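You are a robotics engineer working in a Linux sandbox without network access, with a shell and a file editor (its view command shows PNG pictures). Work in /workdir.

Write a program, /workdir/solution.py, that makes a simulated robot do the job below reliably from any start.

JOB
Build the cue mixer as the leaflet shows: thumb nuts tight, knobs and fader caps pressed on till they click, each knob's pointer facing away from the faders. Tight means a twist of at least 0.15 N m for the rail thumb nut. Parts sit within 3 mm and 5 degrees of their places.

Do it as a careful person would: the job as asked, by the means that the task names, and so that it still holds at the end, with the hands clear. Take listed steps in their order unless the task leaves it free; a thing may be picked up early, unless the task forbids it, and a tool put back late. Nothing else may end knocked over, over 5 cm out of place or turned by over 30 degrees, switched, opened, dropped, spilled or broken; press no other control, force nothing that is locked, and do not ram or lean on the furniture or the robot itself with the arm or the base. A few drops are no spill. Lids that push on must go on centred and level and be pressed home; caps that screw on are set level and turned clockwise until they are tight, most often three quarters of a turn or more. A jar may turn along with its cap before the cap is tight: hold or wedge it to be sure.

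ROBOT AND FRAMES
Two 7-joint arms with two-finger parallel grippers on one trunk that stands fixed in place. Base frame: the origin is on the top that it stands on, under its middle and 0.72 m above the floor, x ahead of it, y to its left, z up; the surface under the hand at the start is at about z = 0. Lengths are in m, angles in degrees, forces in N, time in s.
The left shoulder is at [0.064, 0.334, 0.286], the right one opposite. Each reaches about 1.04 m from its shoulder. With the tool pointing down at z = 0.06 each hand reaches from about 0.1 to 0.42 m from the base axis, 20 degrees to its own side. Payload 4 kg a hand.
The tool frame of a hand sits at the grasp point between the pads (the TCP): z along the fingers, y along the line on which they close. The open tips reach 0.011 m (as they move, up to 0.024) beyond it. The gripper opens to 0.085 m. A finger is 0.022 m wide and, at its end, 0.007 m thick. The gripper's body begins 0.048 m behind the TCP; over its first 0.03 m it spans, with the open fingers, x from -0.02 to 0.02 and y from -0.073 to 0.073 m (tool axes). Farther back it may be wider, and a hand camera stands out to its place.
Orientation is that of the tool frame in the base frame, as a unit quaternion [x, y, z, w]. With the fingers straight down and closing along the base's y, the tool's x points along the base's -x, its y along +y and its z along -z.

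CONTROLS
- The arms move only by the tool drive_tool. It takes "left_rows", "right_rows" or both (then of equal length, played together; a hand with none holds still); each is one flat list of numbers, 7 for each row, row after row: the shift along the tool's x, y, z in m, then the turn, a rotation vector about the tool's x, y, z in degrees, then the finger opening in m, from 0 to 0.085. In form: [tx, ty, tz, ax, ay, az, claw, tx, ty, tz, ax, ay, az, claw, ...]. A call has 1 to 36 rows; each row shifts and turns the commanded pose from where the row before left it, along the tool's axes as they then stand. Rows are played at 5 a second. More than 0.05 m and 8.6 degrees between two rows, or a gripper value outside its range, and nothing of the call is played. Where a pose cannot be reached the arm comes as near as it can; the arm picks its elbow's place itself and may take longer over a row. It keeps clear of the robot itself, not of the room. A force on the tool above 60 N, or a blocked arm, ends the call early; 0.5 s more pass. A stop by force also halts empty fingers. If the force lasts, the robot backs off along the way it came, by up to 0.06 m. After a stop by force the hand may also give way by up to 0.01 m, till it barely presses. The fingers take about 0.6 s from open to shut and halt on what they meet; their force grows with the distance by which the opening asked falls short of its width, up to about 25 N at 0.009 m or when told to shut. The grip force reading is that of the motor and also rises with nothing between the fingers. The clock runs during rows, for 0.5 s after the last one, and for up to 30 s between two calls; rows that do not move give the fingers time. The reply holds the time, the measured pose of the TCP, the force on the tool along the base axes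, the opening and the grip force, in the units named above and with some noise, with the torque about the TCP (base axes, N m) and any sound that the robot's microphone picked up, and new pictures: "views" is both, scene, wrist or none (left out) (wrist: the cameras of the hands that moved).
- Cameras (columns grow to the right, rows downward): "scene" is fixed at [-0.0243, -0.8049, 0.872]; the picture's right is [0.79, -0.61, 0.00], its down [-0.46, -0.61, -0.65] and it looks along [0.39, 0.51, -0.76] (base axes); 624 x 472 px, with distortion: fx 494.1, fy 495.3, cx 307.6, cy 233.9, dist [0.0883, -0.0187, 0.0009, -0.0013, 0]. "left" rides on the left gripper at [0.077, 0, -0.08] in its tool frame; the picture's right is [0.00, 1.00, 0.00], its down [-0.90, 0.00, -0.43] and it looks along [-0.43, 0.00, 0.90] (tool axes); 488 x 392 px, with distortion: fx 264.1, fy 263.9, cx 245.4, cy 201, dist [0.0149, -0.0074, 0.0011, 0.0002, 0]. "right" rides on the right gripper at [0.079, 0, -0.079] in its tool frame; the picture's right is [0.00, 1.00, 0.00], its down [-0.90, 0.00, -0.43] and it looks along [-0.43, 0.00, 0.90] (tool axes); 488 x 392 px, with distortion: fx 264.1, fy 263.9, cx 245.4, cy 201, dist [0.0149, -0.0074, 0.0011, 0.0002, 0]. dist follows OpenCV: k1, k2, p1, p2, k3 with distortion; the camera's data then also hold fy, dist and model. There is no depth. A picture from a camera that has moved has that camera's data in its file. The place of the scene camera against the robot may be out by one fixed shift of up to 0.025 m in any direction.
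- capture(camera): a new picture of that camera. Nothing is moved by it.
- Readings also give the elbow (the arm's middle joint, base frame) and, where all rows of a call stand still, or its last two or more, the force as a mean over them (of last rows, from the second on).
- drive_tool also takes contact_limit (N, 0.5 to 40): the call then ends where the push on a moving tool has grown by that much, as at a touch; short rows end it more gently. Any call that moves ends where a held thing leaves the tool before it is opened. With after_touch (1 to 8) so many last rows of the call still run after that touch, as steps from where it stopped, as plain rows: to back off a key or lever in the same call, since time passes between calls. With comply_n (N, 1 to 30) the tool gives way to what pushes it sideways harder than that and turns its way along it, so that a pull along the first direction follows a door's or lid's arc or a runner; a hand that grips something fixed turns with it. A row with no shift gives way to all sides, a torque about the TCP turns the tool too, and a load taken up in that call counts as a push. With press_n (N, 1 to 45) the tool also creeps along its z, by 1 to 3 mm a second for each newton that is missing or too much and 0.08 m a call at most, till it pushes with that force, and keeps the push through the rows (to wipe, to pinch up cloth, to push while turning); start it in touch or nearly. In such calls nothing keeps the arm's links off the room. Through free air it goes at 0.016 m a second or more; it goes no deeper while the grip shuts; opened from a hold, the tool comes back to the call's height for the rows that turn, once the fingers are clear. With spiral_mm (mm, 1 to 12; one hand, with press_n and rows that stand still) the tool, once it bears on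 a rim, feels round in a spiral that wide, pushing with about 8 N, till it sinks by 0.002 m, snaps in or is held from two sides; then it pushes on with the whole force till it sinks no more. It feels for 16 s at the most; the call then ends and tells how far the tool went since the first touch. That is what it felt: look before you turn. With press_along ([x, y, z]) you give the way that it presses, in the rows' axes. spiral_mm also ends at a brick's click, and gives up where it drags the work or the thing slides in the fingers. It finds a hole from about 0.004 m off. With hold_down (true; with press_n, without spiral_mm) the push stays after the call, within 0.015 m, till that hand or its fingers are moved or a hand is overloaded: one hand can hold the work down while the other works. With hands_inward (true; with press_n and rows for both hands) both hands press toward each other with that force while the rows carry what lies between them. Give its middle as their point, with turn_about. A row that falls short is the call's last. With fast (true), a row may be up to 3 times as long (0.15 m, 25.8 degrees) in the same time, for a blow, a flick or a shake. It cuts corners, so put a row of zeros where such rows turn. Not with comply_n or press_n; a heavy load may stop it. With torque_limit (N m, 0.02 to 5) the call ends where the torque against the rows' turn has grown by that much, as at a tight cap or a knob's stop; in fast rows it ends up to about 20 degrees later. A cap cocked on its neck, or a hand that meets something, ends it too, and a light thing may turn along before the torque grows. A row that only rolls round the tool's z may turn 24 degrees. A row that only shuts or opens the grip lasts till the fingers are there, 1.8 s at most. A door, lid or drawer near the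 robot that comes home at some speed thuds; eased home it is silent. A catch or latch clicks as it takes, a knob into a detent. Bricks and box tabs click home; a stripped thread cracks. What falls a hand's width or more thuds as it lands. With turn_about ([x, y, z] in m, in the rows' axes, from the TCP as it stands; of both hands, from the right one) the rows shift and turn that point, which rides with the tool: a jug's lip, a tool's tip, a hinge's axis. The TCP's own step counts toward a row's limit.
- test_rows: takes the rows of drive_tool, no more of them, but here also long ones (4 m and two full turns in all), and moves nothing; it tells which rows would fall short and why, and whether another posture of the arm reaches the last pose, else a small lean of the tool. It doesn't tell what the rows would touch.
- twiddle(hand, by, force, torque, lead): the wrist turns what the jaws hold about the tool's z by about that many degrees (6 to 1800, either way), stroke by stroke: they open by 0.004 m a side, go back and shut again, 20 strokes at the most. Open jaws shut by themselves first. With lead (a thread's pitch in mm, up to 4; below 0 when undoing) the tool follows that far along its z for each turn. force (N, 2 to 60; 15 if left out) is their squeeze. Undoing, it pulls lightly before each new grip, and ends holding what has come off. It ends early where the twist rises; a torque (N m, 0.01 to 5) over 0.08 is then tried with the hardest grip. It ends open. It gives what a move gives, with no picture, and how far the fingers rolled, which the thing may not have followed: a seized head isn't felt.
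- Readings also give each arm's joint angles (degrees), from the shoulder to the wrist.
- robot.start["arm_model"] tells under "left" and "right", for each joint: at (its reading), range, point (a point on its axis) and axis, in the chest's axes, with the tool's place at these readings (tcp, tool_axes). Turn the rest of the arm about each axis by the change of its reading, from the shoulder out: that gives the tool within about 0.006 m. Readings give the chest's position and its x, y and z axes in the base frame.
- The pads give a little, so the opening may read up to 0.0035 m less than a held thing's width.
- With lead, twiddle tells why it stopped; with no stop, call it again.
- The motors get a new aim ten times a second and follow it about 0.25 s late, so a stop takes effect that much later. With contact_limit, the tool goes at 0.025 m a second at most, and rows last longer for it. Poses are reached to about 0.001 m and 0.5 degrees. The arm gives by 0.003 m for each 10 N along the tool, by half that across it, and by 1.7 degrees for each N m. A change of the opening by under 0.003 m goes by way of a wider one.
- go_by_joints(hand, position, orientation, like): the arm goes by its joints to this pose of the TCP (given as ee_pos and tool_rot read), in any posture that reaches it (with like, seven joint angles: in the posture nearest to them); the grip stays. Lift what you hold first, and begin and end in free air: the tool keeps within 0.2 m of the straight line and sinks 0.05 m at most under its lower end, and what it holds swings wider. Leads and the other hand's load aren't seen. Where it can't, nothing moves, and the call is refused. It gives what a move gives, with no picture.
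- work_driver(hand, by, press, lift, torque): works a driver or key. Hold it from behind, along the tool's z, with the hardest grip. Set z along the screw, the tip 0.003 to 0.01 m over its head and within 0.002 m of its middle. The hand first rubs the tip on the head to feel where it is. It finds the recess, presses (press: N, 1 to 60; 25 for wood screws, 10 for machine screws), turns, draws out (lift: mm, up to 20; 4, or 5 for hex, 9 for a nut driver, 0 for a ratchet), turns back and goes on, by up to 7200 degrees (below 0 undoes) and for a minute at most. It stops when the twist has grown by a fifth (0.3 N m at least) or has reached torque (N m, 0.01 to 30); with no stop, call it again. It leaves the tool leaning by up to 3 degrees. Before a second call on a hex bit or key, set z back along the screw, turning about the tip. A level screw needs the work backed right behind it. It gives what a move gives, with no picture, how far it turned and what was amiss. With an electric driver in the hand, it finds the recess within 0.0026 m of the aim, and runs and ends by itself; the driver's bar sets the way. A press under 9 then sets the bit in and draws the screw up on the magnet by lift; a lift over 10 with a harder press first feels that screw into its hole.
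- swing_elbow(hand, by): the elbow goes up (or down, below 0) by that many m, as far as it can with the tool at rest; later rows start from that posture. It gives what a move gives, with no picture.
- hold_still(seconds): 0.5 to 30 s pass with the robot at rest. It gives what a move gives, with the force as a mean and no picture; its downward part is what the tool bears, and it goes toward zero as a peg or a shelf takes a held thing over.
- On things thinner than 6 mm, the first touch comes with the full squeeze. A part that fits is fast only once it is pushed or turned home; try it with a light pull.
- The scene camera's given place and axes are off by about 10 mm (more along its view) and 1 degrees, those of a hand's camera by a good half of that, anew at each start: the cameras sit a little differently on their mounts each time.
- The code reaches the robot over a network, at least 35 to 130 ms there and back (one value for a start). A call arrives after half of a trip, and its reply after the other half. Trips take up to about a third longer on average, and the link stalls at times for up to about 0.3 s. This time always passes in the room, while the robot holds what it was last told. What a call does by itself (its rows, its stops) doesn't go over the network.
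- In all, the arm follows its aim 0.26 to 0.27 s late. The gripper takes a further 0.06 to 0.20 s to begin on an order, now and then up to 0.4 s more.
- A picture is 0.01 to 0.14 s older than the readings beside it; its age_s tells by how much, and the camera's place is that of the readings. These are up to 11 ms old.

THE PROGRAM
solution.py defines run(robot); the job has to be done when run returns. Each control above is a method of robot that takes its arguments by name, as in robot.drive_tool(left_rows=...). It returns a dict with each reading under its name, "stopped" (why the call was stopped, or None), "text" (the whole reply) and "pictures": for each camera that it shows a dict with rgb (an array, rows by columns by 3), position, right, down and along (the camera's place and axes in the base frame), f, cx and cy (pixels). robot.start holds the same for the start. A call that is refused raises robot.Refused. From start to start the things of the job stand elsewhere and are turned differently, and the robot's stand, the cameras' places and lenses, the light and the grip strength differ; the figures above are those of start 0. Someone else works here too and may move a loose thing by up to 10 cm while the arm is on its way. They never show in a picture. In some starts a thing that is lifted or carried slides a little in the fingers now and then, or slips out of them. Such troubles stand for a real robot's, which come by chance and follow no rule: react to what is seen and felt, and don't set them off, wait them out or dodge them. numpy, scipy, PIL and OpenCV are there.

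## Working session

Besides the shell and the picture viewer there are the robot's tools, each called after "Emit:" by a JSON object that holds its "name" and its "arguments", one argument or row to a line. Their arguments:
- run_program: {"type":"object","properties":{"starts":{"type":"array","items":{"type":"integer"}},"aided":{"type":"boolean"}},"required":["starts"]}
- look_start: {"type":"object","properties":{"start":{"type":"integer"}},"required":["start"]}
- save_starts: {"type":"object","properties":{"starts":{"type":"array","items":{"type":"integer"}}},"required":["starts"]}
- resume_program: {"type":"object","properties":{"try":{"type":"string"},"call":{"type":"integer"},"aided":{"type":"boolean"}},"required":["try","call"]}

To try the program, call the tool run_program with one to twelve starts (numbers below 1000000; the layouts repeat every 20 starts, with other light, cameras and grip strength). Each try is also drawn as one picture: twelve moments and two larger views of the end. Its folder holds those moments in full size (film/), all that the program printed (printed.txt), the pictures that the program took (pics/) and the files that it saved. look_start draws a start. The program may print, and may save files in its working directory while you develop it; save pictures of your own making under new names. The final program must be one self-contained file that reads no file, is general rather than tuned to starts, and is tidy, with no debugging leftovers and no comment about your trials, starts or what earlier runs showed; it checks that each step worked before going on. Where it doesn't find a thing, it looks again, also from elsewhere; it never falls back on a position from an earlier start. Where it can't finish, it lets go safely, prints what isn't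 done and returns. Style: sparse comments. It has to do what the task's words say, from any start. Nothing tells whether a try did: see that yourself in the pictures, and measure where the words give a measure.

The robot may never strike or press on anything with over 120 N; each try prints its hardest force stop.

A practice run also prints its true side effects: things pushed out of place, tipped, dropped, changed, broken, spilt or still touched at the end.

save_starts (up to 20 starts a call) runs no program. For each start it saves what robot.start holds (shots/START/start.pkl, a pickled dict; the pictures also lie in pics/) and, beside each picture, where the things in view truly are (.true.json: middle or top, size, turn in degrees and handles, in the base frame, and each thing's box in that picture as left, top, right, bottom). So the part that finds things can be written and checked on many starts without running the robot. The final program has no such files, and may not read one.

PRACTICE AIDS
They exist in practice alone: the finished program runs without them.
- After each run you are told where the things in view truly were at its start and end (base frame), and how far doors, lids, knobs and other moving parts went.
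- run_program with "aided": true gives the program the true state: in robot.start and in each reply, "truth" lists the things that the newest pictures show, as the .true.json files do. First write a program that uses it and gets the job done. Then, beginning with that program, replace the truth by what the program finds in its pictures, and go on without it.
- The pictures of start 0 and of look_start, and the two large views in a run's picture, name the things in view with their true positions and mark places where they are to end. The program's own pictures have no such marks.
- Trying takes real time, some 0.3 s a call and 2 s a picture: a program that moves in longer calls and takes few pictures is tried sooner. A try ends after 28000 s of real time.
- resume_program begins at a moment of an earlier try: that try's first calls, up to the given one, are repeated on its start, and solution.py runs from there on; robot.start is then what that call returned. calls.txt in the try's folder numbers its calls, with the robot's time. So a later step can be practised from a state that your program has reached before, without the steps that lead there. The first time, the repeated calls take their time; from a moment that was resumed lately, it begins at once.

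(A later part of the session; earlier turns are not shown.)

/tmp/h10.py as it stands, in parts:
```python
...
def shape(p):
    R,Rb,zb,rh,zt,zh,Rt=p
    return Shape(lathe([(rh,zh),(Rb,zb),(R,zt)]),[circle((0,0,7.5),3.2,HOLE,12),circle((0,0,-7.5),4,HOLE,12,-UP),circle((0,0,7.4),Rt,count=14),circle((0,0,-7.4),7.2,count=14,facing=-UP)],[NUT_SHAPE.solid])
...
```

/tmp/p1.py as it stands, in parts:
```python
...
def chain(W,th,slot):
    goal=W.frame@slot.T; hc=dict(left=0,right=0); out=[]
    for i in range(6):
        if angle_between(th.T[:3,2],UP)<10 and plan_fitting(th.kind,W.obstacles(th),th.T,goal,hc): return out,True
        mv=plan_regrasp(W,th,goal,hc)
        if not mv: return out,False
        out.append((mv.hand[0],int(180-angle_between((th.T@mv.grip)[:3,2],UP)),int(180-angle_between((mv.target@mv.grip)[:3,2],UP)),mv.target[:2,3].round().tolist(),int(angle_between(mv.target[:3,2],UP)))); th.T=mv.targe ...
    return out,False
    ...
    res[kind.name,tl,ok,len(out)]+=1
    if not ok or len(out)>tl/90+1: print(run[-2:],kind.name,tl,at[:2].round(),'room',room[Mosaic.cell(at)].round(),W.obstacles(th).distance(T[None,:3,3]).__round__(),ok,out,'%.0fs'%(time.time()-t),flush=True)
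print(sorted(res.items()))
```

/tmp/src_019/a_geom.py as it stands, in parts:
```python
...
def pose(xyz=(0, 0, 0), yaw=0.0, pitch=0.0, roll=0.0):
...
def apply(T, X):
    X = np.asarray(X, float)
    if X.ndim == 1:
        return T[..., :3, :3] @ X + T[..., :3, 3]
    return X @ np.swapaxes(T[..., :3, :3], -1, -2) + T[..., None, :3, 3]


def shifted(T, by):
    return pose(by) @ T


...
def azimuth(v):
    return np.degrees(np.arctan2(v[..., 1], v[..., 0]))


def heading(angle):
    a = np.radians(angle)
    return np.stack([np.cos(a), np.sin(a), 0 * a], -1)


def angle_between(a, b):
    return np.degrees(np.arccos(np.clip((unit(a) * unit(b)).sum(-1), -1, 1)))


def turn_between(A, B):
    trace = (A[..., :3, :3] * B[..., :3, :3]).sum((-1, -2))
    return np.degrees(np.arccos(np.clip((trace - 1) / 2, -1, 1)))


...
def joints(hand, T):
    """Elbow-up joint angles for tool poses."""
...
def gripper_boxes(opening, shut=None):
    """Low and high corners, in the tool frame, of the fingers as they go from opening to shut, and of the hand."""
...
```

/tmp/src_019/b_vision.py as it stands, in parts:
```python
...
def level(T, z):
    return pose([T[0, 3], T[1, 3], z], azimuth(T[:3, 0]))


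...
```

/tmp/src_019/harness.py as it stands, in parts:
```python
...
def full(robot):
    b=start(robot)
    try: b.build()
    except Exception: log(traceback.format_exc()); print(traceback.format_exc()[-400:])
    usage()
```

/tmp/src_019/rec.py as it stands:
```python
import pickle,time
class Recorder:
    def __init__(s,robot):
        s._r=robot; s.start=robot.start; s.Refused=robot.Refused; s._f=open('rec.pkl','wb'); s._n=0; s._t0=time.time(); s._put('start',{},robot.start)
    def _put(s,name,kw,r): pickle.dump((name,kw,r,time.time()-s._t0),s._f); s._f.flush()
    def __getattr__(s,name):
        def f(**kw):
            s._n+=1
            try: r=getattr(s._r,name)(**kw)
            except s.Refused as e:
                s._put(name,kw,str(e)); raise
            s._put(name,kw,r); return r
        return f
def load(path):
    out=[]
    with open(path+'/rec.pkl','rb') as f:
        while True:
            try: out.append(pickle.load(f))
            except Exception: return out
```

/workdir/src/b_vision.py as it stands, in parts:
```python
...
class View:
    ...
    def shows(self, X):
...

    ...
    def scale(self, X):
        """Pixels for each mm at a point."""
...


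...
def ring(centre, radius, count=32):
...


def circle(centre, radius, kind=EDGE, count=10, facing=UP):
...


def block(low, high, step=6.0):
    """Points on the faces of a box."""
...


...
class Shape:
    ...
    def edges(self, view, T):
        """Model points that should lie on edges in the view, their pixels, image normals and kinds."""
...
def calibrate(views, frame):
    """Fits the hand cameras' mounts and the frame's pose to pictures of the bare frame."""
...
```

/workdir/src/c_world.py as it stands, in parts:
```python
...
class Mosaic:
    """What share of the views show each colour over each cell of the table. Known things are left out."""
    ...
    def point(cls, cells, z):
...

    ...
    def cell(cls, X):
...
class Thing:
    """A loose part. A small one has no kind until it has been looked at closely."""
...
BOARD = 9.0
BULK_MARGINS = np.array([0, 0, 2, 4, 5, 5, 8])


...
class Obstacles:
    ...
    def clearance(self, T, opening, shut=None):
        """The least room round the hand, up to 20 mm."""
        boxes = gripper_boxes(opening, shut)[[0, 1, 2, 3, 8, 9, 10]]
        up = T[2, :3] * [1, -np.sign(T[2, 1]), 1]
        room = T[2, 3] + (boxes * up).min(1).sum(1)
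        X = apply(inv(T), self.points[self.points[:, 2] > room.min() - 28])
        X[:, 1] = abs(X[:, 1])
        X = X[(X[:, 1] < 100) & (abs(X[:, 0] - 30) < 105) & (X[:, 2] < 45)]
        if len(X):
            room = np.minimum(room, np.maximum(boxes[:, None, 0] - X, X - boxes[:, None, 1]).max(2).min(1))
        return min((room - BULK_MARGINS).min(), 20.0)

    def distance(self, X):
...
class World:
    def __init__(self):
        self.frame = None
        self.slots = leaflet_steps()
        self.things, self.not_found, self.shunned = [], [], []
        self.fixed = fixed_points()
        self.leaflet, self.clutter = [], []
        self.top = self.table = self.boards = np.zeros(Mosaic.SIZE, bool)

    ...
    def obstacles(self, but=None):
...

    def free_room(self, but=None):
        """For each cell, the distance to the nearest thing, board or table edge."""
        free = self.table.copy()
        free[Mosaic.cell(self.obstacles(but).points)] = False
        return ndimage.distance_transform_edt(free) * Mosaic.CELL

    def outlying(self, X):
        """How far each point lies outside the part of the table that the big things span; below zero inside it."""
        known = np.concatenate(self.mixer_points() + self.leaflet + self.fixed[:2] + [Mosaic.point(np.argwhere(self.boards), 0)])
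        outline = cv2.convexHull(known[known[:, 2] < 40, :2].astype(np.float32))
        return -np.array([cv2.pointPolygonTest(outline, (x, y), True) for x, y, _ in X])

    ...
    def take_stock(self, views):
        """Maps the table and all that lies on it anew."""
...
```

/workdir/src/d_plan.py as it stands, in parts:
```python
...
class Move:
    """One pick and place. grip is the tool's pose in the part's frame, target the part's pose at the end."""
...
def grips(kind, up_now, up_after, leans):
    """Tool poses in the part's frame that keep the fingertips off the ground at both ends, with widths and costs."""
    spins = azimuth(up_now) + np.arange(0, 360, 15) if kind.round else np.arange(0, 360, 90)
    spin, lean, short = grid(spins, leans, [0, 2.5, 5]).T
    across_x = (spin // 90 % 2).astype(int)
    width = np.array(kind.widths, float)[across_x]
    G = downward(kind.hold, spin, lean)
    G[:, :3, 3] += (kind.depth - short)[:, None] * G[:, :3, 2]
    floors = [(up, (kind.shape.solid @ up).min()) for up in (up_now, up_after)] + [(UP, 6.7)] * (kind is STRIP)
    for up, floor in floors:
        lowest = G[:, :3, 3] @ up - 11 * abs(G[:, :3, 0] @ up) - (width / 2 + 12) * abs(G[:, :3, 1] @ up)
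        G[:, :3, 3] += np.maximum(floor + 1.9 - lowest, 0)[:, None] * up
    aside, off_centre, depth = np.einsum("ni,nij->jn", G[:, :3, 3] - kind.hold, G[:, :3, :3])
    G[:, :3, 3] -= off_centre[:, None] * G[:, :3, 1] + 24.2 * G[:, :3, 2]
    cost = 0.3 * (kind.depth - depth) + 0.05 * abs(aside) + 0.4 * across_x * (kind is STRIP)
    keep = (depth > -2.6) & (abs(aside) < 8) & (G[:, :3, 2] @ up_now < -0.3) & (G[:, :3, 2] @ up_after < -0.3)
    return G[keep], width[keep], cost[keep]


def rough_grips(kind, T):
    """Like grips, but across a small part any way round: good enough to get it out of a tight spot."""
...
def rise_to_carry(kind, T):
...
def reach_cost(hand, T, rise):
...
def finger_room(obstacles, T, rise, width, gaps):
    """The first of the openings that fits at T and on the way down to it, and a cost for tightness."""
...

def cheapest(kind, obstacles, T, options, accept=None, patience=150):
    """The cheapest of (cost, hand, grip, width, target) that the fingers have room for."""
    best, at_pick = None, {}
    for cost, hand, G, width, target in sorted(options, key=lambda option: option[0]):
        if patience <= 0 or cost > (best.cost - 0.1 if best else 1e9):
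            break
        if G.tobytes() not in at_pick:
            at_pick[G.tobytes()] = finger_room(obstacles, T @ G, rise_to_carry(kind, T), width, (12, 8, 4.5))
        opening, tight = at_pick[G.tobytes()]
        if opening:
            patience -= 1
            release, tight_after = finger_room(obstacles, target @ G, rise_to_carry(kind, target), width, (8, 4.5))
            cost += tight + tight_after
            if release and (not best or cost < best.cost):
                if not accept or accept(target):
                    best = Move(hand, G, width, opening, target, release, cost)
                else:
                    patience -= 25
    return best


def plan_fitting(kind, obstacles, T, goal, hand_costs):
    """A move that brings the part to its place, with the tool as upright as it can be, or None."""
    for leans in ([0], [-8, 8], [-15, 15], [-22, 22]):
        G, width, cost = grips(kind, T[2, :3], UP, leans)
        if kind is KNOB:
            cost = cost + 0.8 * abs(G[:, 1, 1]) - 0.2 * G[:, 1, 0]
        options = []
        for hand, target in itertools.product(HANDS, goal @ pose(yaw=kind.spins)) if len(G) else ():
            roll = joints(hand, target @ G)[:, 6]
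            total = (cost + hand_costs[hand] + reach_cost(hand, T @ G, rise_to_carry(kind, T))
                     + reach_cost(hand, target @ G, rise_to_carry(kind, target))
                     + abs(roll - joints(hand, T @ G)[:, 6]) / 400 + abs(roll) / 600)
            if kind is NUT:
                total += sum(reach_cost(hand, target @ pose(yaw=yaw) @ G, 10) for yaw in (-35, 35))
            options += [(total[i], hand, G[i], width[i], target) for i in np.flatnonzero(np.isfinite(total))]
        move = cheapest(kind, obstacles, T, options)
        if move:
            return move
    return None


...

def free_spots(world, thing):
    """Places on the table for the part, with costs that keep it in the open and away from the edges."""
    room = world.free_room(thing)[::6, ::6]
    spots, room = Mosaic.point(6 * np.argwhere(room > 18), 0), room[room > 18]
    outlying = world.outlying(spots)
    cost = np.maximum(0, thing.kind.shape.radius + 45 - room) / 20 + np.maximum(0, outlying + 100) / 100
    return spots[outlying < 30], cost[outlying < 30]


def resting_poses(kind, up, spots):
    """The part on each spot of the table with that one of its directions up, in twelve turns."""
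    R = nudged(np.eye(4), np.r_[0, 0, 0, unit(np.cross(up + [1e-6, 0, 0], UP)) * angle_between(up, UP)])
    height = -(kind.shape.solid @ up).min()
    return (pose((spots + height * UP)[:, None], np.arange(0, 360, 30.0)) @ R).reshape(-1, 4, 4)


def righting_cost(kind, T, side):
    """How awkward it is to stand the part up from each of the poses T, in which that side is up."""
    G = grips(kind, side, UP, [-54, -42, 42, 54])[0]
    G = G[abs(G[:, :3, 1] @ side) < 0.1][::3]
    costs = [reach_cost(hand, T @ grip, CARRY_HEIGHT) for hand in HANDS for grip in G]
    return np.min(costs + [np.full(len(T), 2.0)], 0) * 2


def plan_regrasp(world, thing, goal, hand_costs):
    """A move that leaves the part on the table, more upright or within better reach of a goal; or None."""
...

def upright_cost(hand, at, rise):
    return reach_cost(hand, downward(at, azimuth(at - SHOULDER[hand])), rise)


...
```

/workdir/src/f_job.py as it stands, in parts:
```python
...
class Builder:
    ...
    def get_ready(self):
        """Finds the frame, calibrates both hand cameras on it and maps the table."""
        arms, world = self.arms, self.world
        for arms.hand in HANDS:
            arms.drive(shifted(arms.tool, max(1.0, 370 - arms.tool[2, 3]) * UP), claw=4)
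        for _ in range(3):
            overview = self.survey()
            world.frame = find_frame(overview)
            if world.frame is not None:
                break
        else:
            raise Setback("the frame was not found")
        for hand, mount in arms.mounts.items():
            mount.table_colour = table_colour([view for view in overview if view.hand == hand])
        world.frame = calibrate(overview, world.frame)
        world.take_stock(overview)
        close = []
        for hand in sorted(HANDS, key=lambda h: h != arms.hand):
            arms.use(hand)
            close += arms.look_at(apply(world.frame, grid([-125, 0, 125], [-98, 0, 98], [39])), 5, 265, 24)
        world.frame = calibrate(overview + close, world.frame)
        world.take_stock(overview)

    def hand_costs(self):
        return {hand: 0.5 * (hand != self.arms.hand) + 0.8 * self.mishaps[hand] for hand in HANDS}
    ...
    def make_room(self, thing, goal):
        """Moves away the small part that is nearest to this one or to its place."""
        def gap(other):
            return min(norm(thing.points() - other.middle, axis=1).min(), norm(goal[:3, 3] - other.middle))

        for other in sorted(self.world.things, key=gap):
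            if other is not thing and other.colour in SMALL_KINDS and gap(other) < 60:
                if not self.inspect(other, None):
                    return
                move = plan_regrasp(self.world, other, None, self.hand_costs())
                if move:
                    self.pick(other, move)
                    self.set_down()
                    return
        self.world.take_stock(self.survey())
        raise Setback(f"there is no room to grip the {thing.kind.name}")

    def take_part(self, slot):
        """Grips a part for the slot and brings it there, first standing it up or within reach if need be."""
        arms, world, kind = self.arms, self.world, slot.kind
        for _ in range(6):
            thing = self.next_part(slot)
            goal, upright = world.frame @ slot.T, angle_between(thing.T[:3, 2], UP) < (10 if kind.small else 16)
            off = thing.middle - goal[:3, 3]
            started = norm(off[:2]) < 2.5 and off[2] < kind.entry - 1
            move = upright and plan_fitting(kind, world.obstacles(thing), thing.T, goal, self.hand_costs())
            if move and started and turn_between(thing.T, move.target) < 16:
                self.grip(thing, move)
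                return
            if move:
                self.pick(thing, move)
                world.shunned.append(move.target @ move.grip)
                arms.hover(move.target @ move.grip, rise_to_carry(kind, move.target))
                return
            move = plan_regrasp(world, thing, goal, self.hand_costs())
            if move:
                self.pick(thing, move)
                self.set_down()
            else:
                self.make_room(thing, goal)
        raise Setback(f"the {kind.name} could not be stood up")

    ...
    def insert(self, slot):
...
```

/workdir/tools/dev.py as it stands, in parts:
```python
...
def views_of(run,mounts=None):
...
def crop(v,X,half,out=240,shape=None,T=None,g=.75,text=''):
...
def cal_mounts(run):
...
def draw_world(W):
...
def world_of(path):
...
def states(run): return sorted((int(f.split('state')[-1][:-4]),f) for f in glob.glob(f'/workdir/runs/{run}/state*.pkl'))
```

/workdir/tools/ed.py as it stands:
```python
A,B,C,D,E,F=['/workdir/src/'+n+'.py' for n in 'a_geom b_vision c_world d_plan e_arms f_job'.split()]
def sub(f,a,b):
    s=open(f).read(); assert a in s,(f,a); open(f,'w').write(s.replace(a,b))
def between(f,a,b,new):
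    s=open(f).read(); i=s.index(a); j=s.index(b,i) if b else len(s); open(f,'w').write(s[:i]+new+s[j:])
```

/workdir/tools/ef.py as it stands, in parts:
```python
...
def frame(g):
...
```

```bash
cd /workdir && cat > /tmp/e.py <<'EOF'
exec(open('tools/ed.py').read())
sub(C,'''        boxes = gripper_boxes(opening, shut)[[0, 1, 2, 3, 8, 9, 10]]
        up = T[2, :3] * [1, -np.sign(T[2, 1]), 1]
        room = T[2, 3] + (boxes * up).min(1).sum(1)
''','''        boxes = gripper_boxes(opening, shut)[ONE_SIDE]
        room = T[2, 3] + lowest_corners(boxes, T[2, :3])
''')
sub(C,'''BULK_MARGINS = np.array([0, 0, 2, 4, 5, 5, 8])
''','''ONE_SIDE = [0, 1, 2, 3, 8, 9, 10]
BULK_MARGINS = np.array([0, 0, 2, 4, 5, 5, 8])


def lowest_corners(boxes, up):
    """How high over the TCP each of the hand's boxes or its mirror image ends, with that tool direction up."""
    up = np.where([False, True, False], -abs(up), up)
    return (boxes * up[..., None, None, :]).min(-2).sum(-1)
''')
sub(D,'''    keep = (depth > -2.6) & (abs(aside) < 8) & (G[:, :3, 2] @ up_now < -0.3) & (G[:, :3, 2] @ up_after < -0.3)
''','''    keep = (depth > -2.6) & (abs(aside) < 8)
    for up, floor in floors[:2]:
        headroom = (lowest_corners(gripper_boxes(30)[ONE_SIDE], up @ G[:, :3, :3]) - BULK_MARGINS).min(1)
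        keep &= (G[:, :3, 3] @ up + headroom > floor + 1) & (G[:, :3, 2] @ up < -0.3)
''')
between(D,'def righting_cost','def upright_cost','''class Regrasp:
    """Plans moves that leave a part on the table, more upright or within better reach of its goal."""

    def __init__(self, world, thing, goal, hand_costs):
        self.kind, self.T, self.goal, self.hand_costs = thing.kind, thing.T, goal, hand_costs
        self.obstacles = world.obstacles(thing)
        spots, onward = free_spots(world, thing)
        carry = norm(spots - thing.middle, axis=1)
        reach = [hand_costs[hand] + 2 * upright_cost(hand, spots + 40 * UP, 90) for hand in HANDS
                 if goal is None or np.isfinite(upright_cost(hand, goal[:3, 3] + 20 * UP, 30))]
        onward += abs(carry - 90) / 250 + np.min(reach + [np.full(len(spots), 4.0)], 0)
        onward += 3 * (carry < 80) if goal is None else norm(spots - goal[:3, 3], axis=1) / 400
        best = np.argsort(onward)
        best = np.r_[best[:30], best[30:130:2], best[130::5]]
        self.spots, self.onward = spots[best], np.repeat(onward[best], 12)

    def tipping_grips(self, up, rest):
        G, width, cost = grips(self.kind, up, rest, np.arange(-180, 180, 6))
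        return G, width, cost + sum((angle_between(G[:, :3, 2], -way) / 55) ** 4 for way in (up, rest))

    def picks(self, hand, T, G, width, cost):
        """The grips that the hand has the reach and room for, best first, as index and cost."""
        rise = rise_to_carry(self.kind, T)
        total = cost + self.hand_costs[hand] + reach_cost(hand, T @ G, rise) if len(G) else []
        for i in np.argsort(total)[:600]:
            if np.isfinite(total[i]) and finger_room(self.obstacles, T @ G[i], rise, width[i], (4.5,))[0]:
                yield i, total[i]

    def move_to(self, rest, holds, accept, sequel=None):
        """The cheapest move that leaves the part with rest up. One of the grips in sequel has to be possible then."""
        kind, (G, width, _) = self.kind, holds
        targets, later, options = resting_poses(kind, rest, self.spots), self.onward, []
        if sequel:
            next_costs = [cost + reach_cost(hand, targets @ grip, CARRY_HEIGHT)
                          for hand in HANDS for grip, _, cost in zip(*sequel)]
            later = later + np.min(next_costs + [np.full(len(targets), np.inf)], 0)
        for hand in HANDS:
            tried = []
            for i, cost in self.picks(hand, self.T, *holds):
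                if all(turn_between(G[i], G[j]) > 5 for j in tried):
                    turn = abs(joints(hand, targets @ G[i]) - joints(hand, self.T @ G[i])).max(1)
                    each = cost + later + turn / 150 + 2 * reach_cost(hand, targets @ G[i], CARRY_HEIGHT)
                    options += [(each[j], hand, G[i], width[i], targets[j]) for j in np.flatnonzero(np.isfinite(each))]
                    tried.append(i)
                if len(tried) == 12:
                    break

        def helps(target):
            if self.obstacles.distance(apply(target, kind.shape.solid)) < 8:
                return False
            margins = [shifted(target, by) for by in ring(0 * UP, 6, 3)] if sequel else []
            return all(any(any(self.picks(hand, T, *sequel)) for hand in HANDS) for T in margins) and accept(target)

        return cheapest(kind, self.obstacles, self.T, options, helps, 2500)

    def sides(self, up):
        """The directions of the part that can be up as it lies on its side, the nearest first."""
        angles = azimuth(up) * self.kind.round + np.array([0, 180] if self.kind is STRIP else [0, 90, 180, 270])
        return sorted(heading(angles), key=lambda side: -side @ up)[:1 if self.kind.round else 4]

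    def plan(self):
        kind, up = self.kind, self.T[2, :3]

        def can_be_fitted(T):
            return self.goal is None or plan_fitting(kind, self.obstacles, T, self.goal, self.hand_costs)

        def is_elsewhere(T):
            return norm((T - self.T)[:3, 3]) > 40 or turn_between(T, self.T) > 20

        def plain_grips(now, after):
            G, width, cost = self.tipping_grips(now, after)
            best = np.argsort(cost + 9 * abs(G[:, :3, 1] @ now) + 9 * abs(G[:, :3, 1] @ after))[:8]
            return G[best], width[best], cost[best]

        def moves():
            yield self.move_to(UP, self.tipping_grips(up, UP), can_be_fitted)
            if up[2] < 0.98:
                yield self.move_to(UP, self.tipping_grips(up, UP), is_elsewhere)
            for side in self.sides(up) if up[2] < 0.7 else ():
                yield self.move_to(side, self.tipping_grips(up, side), is_elsewhere, plain_grips(side, UP))
            if up[2] < -0.7:
                yield self.move_to(-UP, self.tipping_grips(up, -UP), is_elsewhere, plain_grips(-UP, self.sides(up)[0]))

        move = next(filter(None, moves()), None) if len(self.spots) else None
        if not move and kind.small and len(self.spots):
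            move = self.move_to(up, rough_grips(kind, self.T), is_elsewhere)
            if move:
                move.square = False
        return move


''')
sub(D,'''                    patience -= 25''','''                    patience -= 15''')
sub(F,'plan_regrasp(self.world, other, None, self.hand_costs())','Regrasp(self.world, other, None, self.hand_costs()).plan()')
sub(F,'plan_regrasp(world, thing, goal, self.hand_costs())','Regrasp(world, thing, goal, self.hand_costs()).plan()')
EOF
python3 /tmp/e.py; sed -i 's/plan_regrasp(W,th,goal,hc)/Regrasp(W,th,goal,hc).plan()/; s/if not ok or len(out)>tl\/90+1/if not ok or len(out)>tl\/90+1 or time.time()-t>15/; s/print(sorted(res.items()))/print(*[f"{k[0][-4:]}{k[1]}{k[2]}{k[3]}:{v}" for k,v in sorted(res.items())])/' /tmp/p1.py;  (timeout 500 python3 /tmp/p1.py 2 100 > /tmp/o1 2>&1 &  time timeout 500 python3 /tmp/p1.py 1 100 > /tmp/o2 2>&1; wait; cat /tmp/o1 /tmp/o2 | cut -c1-700)
```

```text
41 thumb nut 180 [ 422. -421.] room 40.0 40 True [('r', 0, 0, [452.0, -68.0], 180), ('r', 0, 0, [404.0, -20.0], 180), ('r', 24, 65, [380.0, 76.0], 90), ('r', 48, 41, [380.0, -20.0], 0)] 3s
41 thumb nut 180 [ 443. -341.] room 18.0 17 True [('r', 0, 0, [452.0, -68.0], 180), ('l', 0, 0, [404.0, -20.0], 180), ('r', 24, 65, [380.0, 76.0], 90), ('r', 48, 41, [380.0, -20.0], 0)] 8s
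41 thumb nut 180 [ 589. -535.] room 14.0 25 True [('r', 0, 0, [380.0, -452.0], 180), ('r', 0, 0, [452.0, -68.0], 180), ('l', 60, 29, [404.0, 4.0], 90), ('l', 30, 59, [452.0, -68.0], 0)] 4s
41 fader cap 90 [ 410. -397.] room 26.0 24 True [('r', 0, 0, [380.0, -428.0], 89), ('r', 12, 11, [380.0, -428.0], 90), ('r', 36, 54, [548.0, -164.0], 0)] 2s
43 knob 90 [366. -80.] room 32.0 32 True [('r', 19, 19, [404.0, -116.0], 89), ('r', 19, 19, [404.0, 28.0], 90), ('r', 17, 18, [404.0, 100.0], 89), ('r', 47, 41, [404.0, 52.0], 0)] 7s
41 knob 180 [ 518. -361.] room 0.0 22 False [('r', 0, 0, [476.0, -92.0], 180), ('r', 19, 19, [404.0, -44.0], 180), ('r', 19, 19, [452.0, -68.0], 180), ('r', 19, 19, [380.0, -20.0], 180), ('l', 24, 65, [596.0, -68.0], 90), ('r', 48, 41, [476.0, -68.0], 0)] 11s
41 knob 90 [-42. 303.] room 30.0 40 False [] 0s
 cap0True0:6  cap0True1:1  cap90True1:4  cap90True2:8  cap90True3:1  cap180True2:8  cap180True3:1 knob0True0:9 knob90False0:1 knob90True1:14 knob90True2:7 knob90True4:1 knob180False6:1 knob180True2:7 knob180True3:1  nut0True0:6  nut90True1:7  nut180True2:9  nut180True3:5  nut180True4:3
41 knob 180 [ 404. -357.] room 11.0 13 True [('r', 0, 0, [380.0, -428.0], 180), ('r', 6, 6, [452.0, -476.0], 180), ('l', 41, 47, [452.0, -476.0], 90), ('r', 48, 41, [236.0, -332.0], 0)] 5s
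42 knob 90 [ 503. -406.] room 14.0 16 True [('r', 19, 19, [284.0, -164.0], 89), ('l', 11, 12, [212.0, -140.0], 90), ('l', 41, 48, [284.0, -164.0], 0)] 2s
42 fader cap 90 [ 456. -410.] room 20.0 20 True [('r', 19, 19, [500.0, -332.0], 89), ('r', 5, 5, [476.0, -188.0], 90), ('l', 59, 30, [284.0, -164.0], 0)] 4s
43 knob 90 [416.  72.] room 68.0 40 True [('r', 19, 19, [332.0, 124.0], 90), ('r', 0, 0, [212.0, 220.0], 90), ('r', 48, 41, [164.0, 244.0], 0)] 6s
41 knob 90 [ -1. 260.] room 22.0 40 False [] 0s
41 knob 180 [ 447. -339.] room 20.0 20 True [('r', 0, 0, [380.0, -428.0], 180), ('r', 6, 6, [428.0, -452.0], 180), ('r', 36, 54, [452.0, -44.0], 90), ('l', 48, 41, [380.0, -20.0], 0)] 9s
41 thumb nut 180 [471. -99.] room 57.0 40 True [('l', 0, 0, [404.0, -20.0], 180), ('r', 19, 19, [452.0, -68.0], 180), ('l', 0, 0, [404.0, -20.0], 180), ('r', 24, 65, [380.0, 76.0], 90), ('r', 48, 41, [380.0, -20.0], 0)] 6s
41 fader cap 90 [-46. 224.] room 79.0 40 True [('r', 19, 20, [140.0, -116.0], 90), ('l', 12, 12, [140.0, -140.0], 90), ('l', 54, 35, [140.0, -116.0], 0)] 3s
41 thumb nut 180 [ 482. -455.] room 20.0 21 True [('r', 0, 0, [404.0, -428.0], 180), ('r', 19, 19, [380.0, -428.0], 180), ('r', 29, 60, [404.0, 76.0], 90), ('r', 48, 41, [380.0, -20.0], 0)] 6s
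41 knob 180 [ 539. -414.] room 0.0 14 True [('r', 6, 6, [428.0, -452.0], 180), ('r', 0, 0, [380.0, -428.0], 180), ('r', 42, 47, [428.0, 4.0], 90), ('r', 48, 41, [452.0, -68.0], 0)] 2s
 cap0True0:7  cap90True1:8  cap90True2:2  cap90True3:2  cap180True2:7  cap180True3:2 knob0True0:14 knob0True1:1 knob90False0:1 knob90True1:14 knob90True2:3 knob90True3:2 knob180True2:9 knob180True3:3 knob180True4:3  nut0True0:5  nut90True1:3  nut90True2:2  nut180True2:6  nut180True3:4  nut180True4:1  nut180True5:1
real	1m42.301s
user	1m41.484s
sys	0m0.230s
```

```bash
cd /workdir && cat > /tmp/p4.py <<'EOF'
import sys; sys.path.insert(0,'/workdir/tools')
import dev
from dev import *
ims=[]
for r in (41,42,43,44):
    W=world_of(states(f'019_start{r}')[6][1]); im=draw_world(W); sp,c=free_spots(W,Thing(KNOB,'red',pose()))
    for s,cc in zip(sp,c):
        i,j=Mosaic.cell(s); cv2.circle(im,(int((549-j)*1.7),int((329-i)*1.7)),2,(0,0,255) if cc<1 else (120,160,255),-1)
    ims.append(im[90:,120:-120])
mont(ims,2,'my/z.png')
W=world_of(states(f'019_start41')[6][1]); th=Thing(NUT,'brass',pose((452,-68,7.5),0,180)); R=Regrasp(W,th,W.frame@W.slots[6].T,dict(left=0,right=0))
for k in (NUT,KNOB,CAP):
  R.kind=k
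  for a,b in ((-UP,heading(0.)),(heading(0.),UP)):
    G,w,c=R.tipping_grips(a,b); print(k.name,len(G),sorted({(int(np.sign(g[:3,0]@a)*angle_between(g[:3,2],-a).round()),int(np.sign(g[:3,0]@b)*angle_between(g[:3,2],-b).round())) for g in G}))
EOF
python3 /tmp/p4.py
```

```text
thumb nut 13 [(-30, 60), (-24, 66), (48, -42), (54, -36), (60, -30), (66, -24)]
thumb nut 48 [(-42, 48), (-36, 54), (-33, 60), (-30, 60), (-28, 66), (-24, 66), (48, -42), (50, -42), (54, -36), (55, -36), (60, -30), (61, -30), (66, -24)]
knob 28 [(-42, 48), (-36, 54), (-30, 60), (-30, 61), (-24, 66), (48, -42), (54, -36), (60, -30), (66, -24)]
knob 28 [(-42, 48), (-36, 54), (-30, 60), (-24, 66), (48, -42), (54, -36), (60, -30), (61, -30), (66, -24)]
fader cap 12 [(-30, 60), (-24, 66), (54, -36), (60, -30), (66, -24)]
fader cap 12 [(-36, 54), (-30, 60), (-24, 66), (60, -30), (66, -24)]
```

View /workdir/my/z.png

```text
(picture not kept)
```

```bash
cd /workdir && python3 - <<'EOF'
import sys; sys.path.insert(0,'/workdir/tools')
from dev import *
ims=[]
for run in ('019_start41','019_start43'):
    m,F=cal_mounts(run); vs,m,tr=views_of(run,m); W=world_of(states(run)[7][1]); lab,n=ndimage.label(W.boards)
    for i in range(1,n+1):
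        X=Mosaic.point(np.argwhere(lab==i)[::20],9); V=sorted([v for v in vs if v.i>states(run)[7][0]],key=lambda v:-v.shows(X).mean())[:1]+sorted([v for v in vs if v.i<states(run)[1][0]],key=lambda v:-v.shows(X).mean()*v.scale(X.mean(0)))[:1]
        ims+=[crop(v,X.mean(0),200,390) for v in V]
mont(ims,4,'/workdir/my/z.png')
EOF
```

```text
(no output)
```

View /workdir/my/z.png

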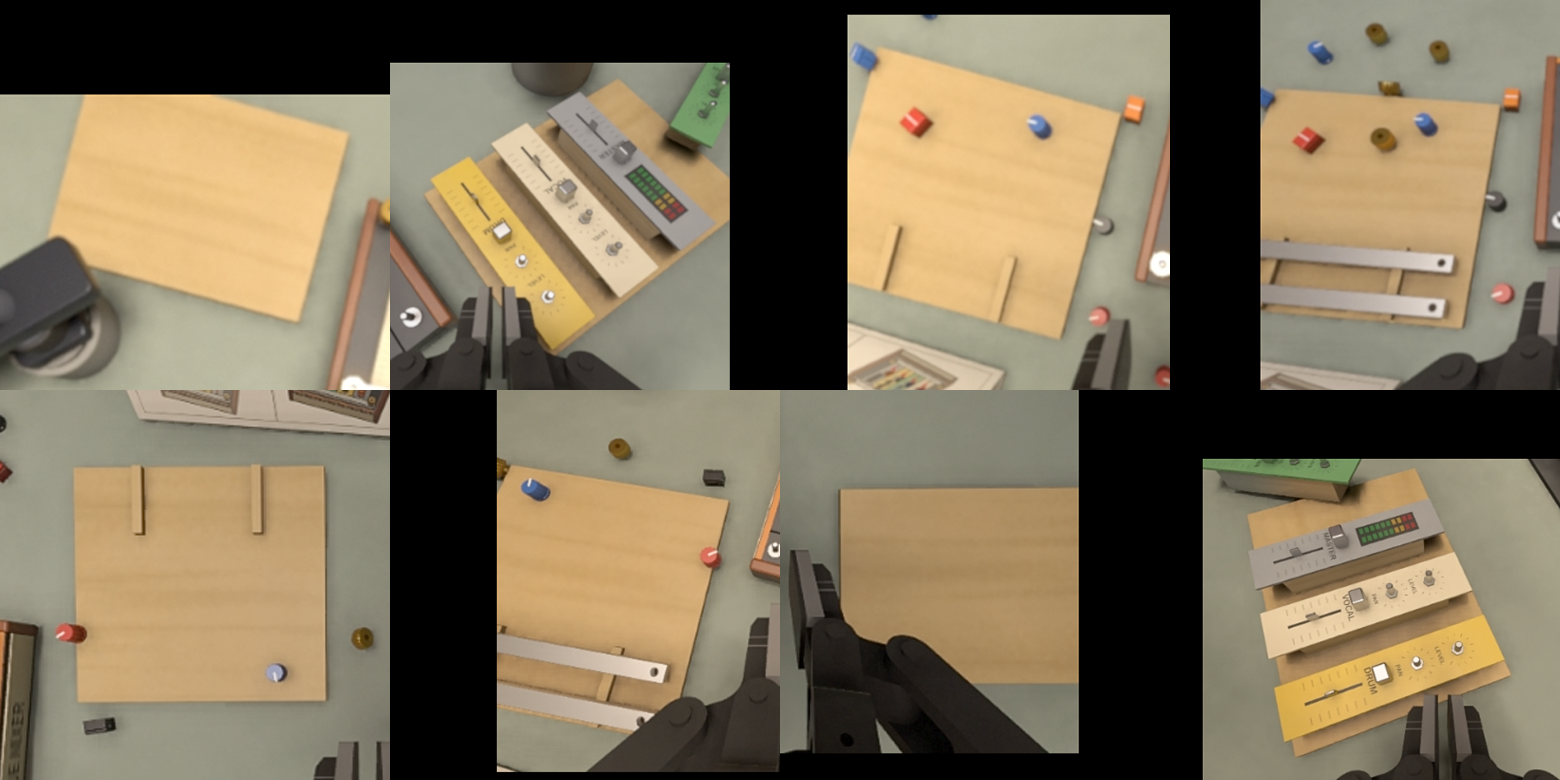

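```bash
cd /workdir && cat > /tmp/e.py <<'EOF'
exec(open('tools/ed.py').read())
between(C,'    def free_room','    def outlying','''    def free_room(self, but=None):
        """For each cell, the distance to the nearest thing, rail rack, or edge of a board or of the table."""
        free, points = self.table.copy(), self.obstacles(but).points
        for X in self.racks + [points[points[:, 2] != BOARD]]:
            free[Mosaic.cell(X)] = False
        return sum(ndimage.distance_transform_edt(free & level) for level in (self.boards, ~self.boards)) * Mosaic.CELL

''')
sub(C,'self.leaflet, self.clutter = [], []','self.leaflet, self.clutter, self.racks = [], [], []')
sub(F,'''        world.frame = calibrate(overview + close, world.frame)
        world.take_stock(overview)
''','''        world.frame = calibrate(overview + close, world.frame)
        world.take_stock(overview)
        world.racks = [apply(thing.T, block((-70, -22, 0), (70, 22, 0))) for thing in world.things if thing.kind is RAIL]
''')
between(D,'def free_spots','def resting_poses','''def free_spots(world, thing):
    """Places on the table and the boards for the part, with costs that keep it in the open and away from the edges."""
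    room = world.free_room(thing)[::6, ::6]
    spots, room = Mosaic.point(6 * np.argwhere(room > 22), 0), room[room > 22]
    spots[:, 2] = BOARD * world.boards[Mosaic.cell(spots)]
    outlying = world.outlying(spots)
    cost = np.maximum(0, thing.kind.shape.radius + 45 - room) / 20 + np.maximum(0, outlying + 80) / 100
    return spots[outlying < 40], cost[outlying < 40]


''')
sub(D,'''        headroom = (lowest_corners(gripper_boxes(30)[ONE_SIDE], up @ G[:, :3, :3]) - BULK_MARGINS).min(1)
''','''        headroom = (lowest_corners(gripper_boxes(30)[ONE_SIDE], up @ G[:, :3, :3]) - 2 * BULK_MARGINS).min(1)
''')
sub(D,'''            best = np.argsort(cost + 9 * abs(G[:, :3, 1] @ now) + 9 * abs(G[:, :3, 1] @ after))[:8]
            return G[best], width[best], cost[best]
''','''            level = np.flatnonzero(abs(G[:, :3, 1] @ now) + abs(G[:, :3, 1] @ after) < 0.1)
            best = level[np.unique(G[level, :3, :3].round(2), axis=0, return_index=True)[1]]
            return G[best], width[best], cost[best]
''')
EOF
python3 /tmp/e.py; sed -i 's/out.append((mv.hand\[0\],/out.append((mv.hand[0]+"*"*(not mv.square),/' /tmp/p1.py;  (timeout 500 python3 /tmp/p1.py 2 100 > /tmp/o1 2>&1 &  time timeout 500 python3 /tmp/p1.py 1 100 > /tmp/o2 2>&1; wait; cat /tmp/o1 /tmp/o2 | sed 's/\.0//g' | cut -c1-700)
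```

```text
41 thumb nut 180 [ 443. -341.] room 18 17 True [('r', 0, 0, [452, -68], 180), ('l', 0, 0, [404, -20], 180), ('l', 29, 60, [476, -92], 90), ('r', 23, 65, [452, 28], 0)] 8s
43 thumb nut 180 [ 168. -300.] room 30 30 True [('l*', 19, 19, [164, -236], 180), ('l', 0, 0, [404, -116], 180), ('l', 29, 60, [404, -236], 90), ('r', 36, 54, [404, 52], 0)] 3s
42 thumb nut 180 [ 152. -567.] room 23 23 True [('r', 11, 11, [404, -188], 180), ('l', 0, 0, [284, -164], 180), ('l', 54, 36, [332, -44], 90), ('l', 36, 54, [188, -140], 0)] 3s
41 fader cap 90 [ 410. -397.] room 26 24 True [('r*', 0, 0, [548, -356], 89), ('r', 5, 5, [620, -308], 90), ('r', 23, 65, [572, -404], 0)] 1s
41 thumb nut 180 [134. -70.] room 25 40 True [('l', 0, 0, [212, -20], 180), ('l', 0, 0, [260, 28], 180), ('r', 29, 60, [404, 52], 90), ('l', 36, 54, [428, -44], 0)] 2s
41 knob 90 [-42. 303.] room 30 40 False [] 0s
 cap0True0:6  cap0True1:1  cap90True1:4  cap90True2:8  cap90True3:1  cap180True2:8  cap180True3:1 knob0True0:9 knob90False0:1 knob90True1:14 knob90True2:8 knob180True2:7 knob180True3:2  nut0True0:6  nut90True1:7  nut180True2:8  nut180True3:5  nut180True4:4
41 knob 180 [ 404. -357.] room 11 13 True [('r*', 0, 0, [380, -428], 180), ('r', 6, 6, [572, -332], 180), ('l', 24, 65, [620, -380], 90), ('r', 54, 36, [596, -308], 0)] 4s
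42 knob 90 [ 503. -406.] room 14 16 True [('r*', 19, 19, [284, -164], 89), ('r', 11, 12, [212, -68], 90), ('l', 36, 54, [236, -164], 0)] 2s
42 fader cap 90 [ 456. -410.] room 20 20 True [('r*', 19, 19, [500, -332], 89), ('r', 5, 5, [476, -188], 90), ('l', 59, 30, [404, -68], 0)] 5s
43 knob 90 [416.  72.] room 68 40 True [('r*', 19, 19, [332, 124], 90), ('r*', 0, 0, [212, 148], 90), ('r', 17, 18, [212, 244], 89), ('r', 53, 36, [188, 172], 0)] 7s
41 knob 90 [ -1. 260.] room 22 40 False [] 0s
41 thumb nut 180 [471. -99.] room 57 40 True [('l', 0, 0, [404, -20], 180), ('r*', 19, 19, [452, -68], 180), ('l', 0, 0, [404, -20], 180), ('l', 29, 60, [476, -92], 90), ('r', 23, 65, [452, 28], 0)] 5s
41 fader cap 90 [-46. 224.] room 79 40 True [('r*', 19, 20, [140, 100], 90), ('r', 18, 18, [188, 28], 90), ('l', 36, 54, [140, -164], 0)] 1s
 cap0True0:7  cap90True1:8  cap90True2:2  cap90True3:2  cap180True2:7  cap180True3:2 knob0True0:14 knob0True1:1 knob90False0:1 knob90True1:14 knob90True2:3 knob90True3:1 knob90True4:1 knob180True2:9 knob180True3:5 knob180True4:1  nut0True0:5  nut90True1:3  nut90True2:2  nut180True2:6  nut180True3:5  nut180True5:1
real	1m28.800s
user	2m50.935s
sys	0m0.826s
```

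```bash
cd /workdir && cat > /tmp/e.py <<'EOF'
exec(open('tools/ed.py').read())
between(D,'def cheapest(','def plan_fitting','''def cheapest(kind, obstacles, T, options, accept=lambda target: True, patience=150):
    """The cheapest of (cost, hand, grip, width, target) that the fingers have room for."""
    best, at_pick, accepted = None, {}, {}
    for cost, hand, G, width, target in sorted(options, key=lambda option: option[0]):
        if patience <= 0 or cost > (best.cost - 0.1 if best else 1e9):
            break
        if G.tobytes() not in at_pick:
            at_pick[G.tobytes()] = finger_room(obstacles, T @ G, rise_to_carry(kind, T), width, (12, 8, 4.5))
        opening, tight = at_pick[G.tobytes()]
        if opening and accepted.get(target.tobytes(), True):
            patience -= 1
            release, tight_after = finger_room(obstacles, target @ G, rise_to_carry(kind, target), width, (8, 4.5))
            cost += tight + tight_after
            if release and (not best or cost < best.cost):
                accepted[target.tobytes()] = bool(accept(target))
                if accepted[target.tobytes()]:
                    best = Move(hand, G, width, opening, target, release, cost)
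                else:
                    patience -= 8
    return best


''')
between(D,'    def plan(self):','def upright_cost','''    def sequel(self, up):
        """The plain grips for the next step toward standing, with that side up; None for a part that stands."""
        if up[2] > 0.7:
            return None
        after = UP if up[2] > -0.7 else self.sides(up)[0]
        G, width, cost = self.tipping_grips(up, after)
        level = np.flatnonzero(abs(G[:, :3, 1] @ up) + abs(G[:, :3, 1] @ after) < 0.1)
        best = level[np.unique(G[level, :3, :3].round(2), axis=0, return_index=True)[1]]
        return G[best], width[best], cost[best]

    def plan(self):
        kind, up = self.kind, self.T[2, :3]

        def can_be_fitted(T):
            return self.goal is None or plan_fitting(kind, self.obstacles, T, self.goal, self.hand_costs)

        def is_elsewhere(T):
            return norm((T - self.T)[:3, 3]) > 40 or turn_between(T, self.T) > 20

        rests = [UP] * int(up[2] < 0.98) + self.sides(up) * int(up[2] < 0.7) + [-UP] * int(up[2] < -0.7)
        for rest, accept in [(UP, can_be_fitted)] + [(rest, is_elsewhere) for rest in rests]:
            move = self.move_to(rest, self.tipping_grips(up, rest), accept, self.sequel(rest))
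            if move:
                return move
        for sequel in (self.sequel(up), None) if kind.small else ():
            move = self.move_to(up, rough_grips(kind, self.T), is_elsewhere, sequel)
            if move:
                move.square = False
                return move
        return None


''')
sub(D,'helps, 2500)','helps, 4000)')
sub(D,'''        kind, (G, width, _) = self.kind, holds
''','''        kind, (G, width, _) = self.kind, holds
        if not len(self.spots) or not len(G):
            return None
''')
EOF
python3 /tmp/e.py; (timeout 500 python3 /tmp/p1.py 2 150 > /tmp/o1 2>&1 &  time timeout 500 python3 /tmp/p1.py 1 150 > /tmp/o2 2>&1; wait; cat /tmp/o1 /tmp/o2 | sed 's/\.0//g' | cut -c1-700)
```

```text
42 thumb nut 180 [ 253. -659.] room 4 17 True [('r', 0, 0, [380, -188], 180), ('l', 0, 0, [284, -164], 180), ('l', 0, 0, [188, -164], 180), ('l', 29, 60, [380, -68], 90), ('l', 30, 59, [284, -164], 0)] 3s
41 thumb nut 180 [ 443. -341.] room 18 17 False [('r', 0, 0, [452, -68], 180), ('r', 0, 0, [404, -20], 180), ('r', 0, 0, [452, -68], 180), ('r', 0, 0, [404, -20], 180), ('r', 0, 0, [452, -68], 180), ('r', 0, 0, [404, -20], 180)] 13s
43 thumb nut 180 [ 168. -300.] room 30 30 False [('l', 11, 12, [308, -260], 180), ('l', 0, 0, [380, -236], 180), ('l', 0, 0, [308, -260], 180), ('l', 0, 0, [380, -236], 180), ('l', 0, 0, [308, -260], 180), ('l', 0, 0, [380, -236], 180)] 4s
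43 thumb nut 180 [ 189. -400.] room 64 40 False [('l', 12, 12, [164, -236], 180), ('l', 0, 0, [140, -188], 180), ('l', 0, 0, [164, -236], 180), ('l', 0, 0, [140, -188], 180), ('l', 0, 0, [164, -236], 180), ('l', 0, 0, [140, -188], 180)] 4s
41 knob 90 [-42. 303.] room 30 40 False [] 0s
42 thumb nut 180 [ 143. -408.] room 36 39 False [('r', 35, 36, [284, -164], 180), ('l', 0, 0, [188, -164], 180), ('l', 0, 0, [188, -116], 180), ('l', 0, 0, [164, -164], 180), ('l', 0, 0, [212, -164], 180), ('l', 0, 0, [164, -164], 180)] 4s
41 thumb nut 180 [ 527. -140.] room 14 15 False [('r', 0, 0, [428, -44], 180), ('l', 0, 0, [452, -68], 180), ('r', 0, 0, [404, -20], 180), ('r', 0, 0, [452, -68], 180), ('r', 0, 0, [404, -20], 180), ('r', 0, 0, [452, -68], 180)] 4s
42 thumb nut 180 [ 258. -600.] room 13 37 False [('r', 0, 0, [380, -188], 180), ('l', 0, 0, [308, -164], 180), ('l', 0, 0, [188, -164], 180), ('l', 0, 0, [188, -116], 180), ('l', 0, 0, [164, -164], 180), ('l', 0, 0, [212, -164], 180)] 4s
41 thumb nut 180 [ 513. -168.] room 36 37 False [('r', 0, 0, [452, -68], 180), ('r', 0, 0, [404, -20], 180), ('r', 0, 0, [452, -68], 180), ('r', 0, 0, [404, -20], 180), ('r', 0, 0, [452, -68], 180), ('r', 0, 0, [404, -20], 180)] 4s
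42 knob 180 [ 168. -349.] room 12 15 False [] 2s
 cap0True0:13  cap0True1:1  cap90True1:9  cap90True2:10  cap180True2:10  cap180True3:2 knob0True0:12 knob90False0:1 knob90True1:22 knob90True2:14 knob180False0:1 knob180True2:8 knob180True3:3  nut0True0:8  nut90True1:7  nut180False6:7  nut180True2:13  nut180True3:8  nut180True5:1
41 knob 180 [ 404. -357.] room 11 13 False [('r*', 0, 0, [380, -428], 180), ('r', 6, 6, [428, -452], 180), ('r', 0, 0, [380, -428], 180), ('r', 6, 6, [428, -452], 180), ('r', 0, 0, [380, -428], 180), ('r', 6, 6, [428, -452], 180)] 6s
41 knob 90 [ -1. 260.] room 22 40 False [] 0s
41 thumb nut 180 [471. -99.] room 57 40 False [('l', 0, 0, [428, -44], 180), ('l', 0, 0, [452, -68], 180), ('r', 0, 0, [404, -20], 180), ('r', 0, 0, [452, -68], 180), ('r', 0, 0, [404, -20], 180), ('r', 0, 0, [452, -68], 180)] 4s
42 thumb nut 180 [ 169. -774.] room 23 24 True [('r', 0, 0, [380, -188], 180), ('l', 0, 0, [284, -164], 180), ('l', 0, 0, [188, -164], 180), ('l', 29, 60, [380, -68], 90), ('l', 30, 59, [284, -164], 0)] 3s
42 knob 180 [ 261. -615.] room 12 25 False [('r', 0, 0, [404, -188], 180), ('l', 0, 0, [284, -164], 180), ('l', 0, 0, [188, -164], 180), ('l', 0, 0, [284, -164], 180), ('l', 0, 0, [188, -164], 180), ('l', 0, 0, [284, -164], 180)] 4s
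43 thumb nut 180 [ 162. -205.] room 52 40 False [('l', 0, 0, [308, -260], 180), ('l', 0, 0, [380, -236], 180), ('l', 0, 0, [308, -260], 180), ('l', 0, 0, [380, -236], 180), ('l', 0, 0, [308, -260], 180), ('l', 0, 0, [380, -236], 180)] 4s
42 knob 180 [ 270. -203.] room 32 33 True [('l', 6, 6, [188, -140], 180), ('l', 0, 0, [284, -164], 180), ('l', 35, 54, [380, -68], 90), ('l', 36, 54, [284, -164], 0)] 2s
42 thumb nut 180 [ 302. -617.] room 14 15 True [('r', 0, 0, [428, -188], 180), ('l', 0, 0, [284, -164], 180), ('l', 0, 0, [188, -164], 180), ('l', 29, 60, [380, -68], 90), ('l', 30, 59, [284, -164], 0)] 3s
 cap0True0:11  cap90True1:12  cap90True2:5  cap180True2:8  cap180True3:2 knob0True0:22 knob0True1:1 knob90False0:1 knob90True1:18 knob90True2:11 knob180False6:2 knob180True2:13 knob180True3:6 knob180True4:1  nut0True0:6  nut90True1:6  nut90True2:3  nut180False6:2  nut180True2:9  nut180True3:9  nut180True5:2
real	2m6.607s
user	2m5.610s
sys	0m0.569s
```

```bash
cd /workdir && cat > /tmp/e.py <<'EOF'
exec(open('tools/ed.py').read())
between(D,'    def sides(self','    def sequel(','''    def sides(self, up):
        """The directions of the part that can be up as it lies on its side, the nearest first."""
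        if self.kind.round:
            return list(heading(azimuth(up) + np.arange(0, 360, 15 if up[2] < -0.9 else 360)))
        return sorted(heading(np.arange(0, 360, 180 if self.kind is STRIP else 90)), key=lambda side: -side @ up)

''')
sub(D,'''        if not len(self.spots) or not len(G):
''','''        if not len(self.spots) or not self.can_pick(self.T, holds):
''')
sub(D,'''all(any(any(self.picks(hand, T, *sequel)) for hand in HANDS) for T in margins)''','''all(self.can_pick(T, sequel) for T in margins)''')
sub(D,'''    def move_to(''','''    def can_pick(self, T, holds):
        return any(any(self.picks(hand, T, *holds)) for hand in HANDS)

    def move_to(''')
EOF
python3 /tmp/e.py; (timeout 500 python3 /tmp/p1.py 2 150 > /tmp/o1 2>&1 &  time timeout 500 python3 /tmp/p1.py 1 150 > /tmp/o2 2>&1; wait; cat /tmp/o1 /tmp/o2 | sed 's/\.0//g' | cut -c1-700)
```

```text
41 knob 90 [-42. 303.] room 30 40 False [] 0s
42 knob 180 [ 168. -349.] room 12 15 False [] 2s
 cap0True0:13  cap0True1:1  cap90True1:9  cap90True2:10  cap180True2:10  cap180True3:2 knob0True0:12 knob90False0:1 knob90True1:22 knob90True2:14 knob180False0:1 knob180True2:11  nut0True0:8  nut90True1:7  nut180True2:26  nut180True3:3
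41 knob 90 [ -1. 260.] room 22 40 False [] 0s
 cap0True0:11  cap90True1:12  cap90True2:5  cap180True2:8  cap180True3:2 knob0True0:22 knob0True1:1 knob90False0:1 knob90True1:18 knob90True2:11 knob180True2:21 knob180True3:1  nut0True0:6  nut90True1:6  nut90True2:3  nut180True2:22
real	1m36.384s
user	1m35.516s
sys	0m0.556s
```

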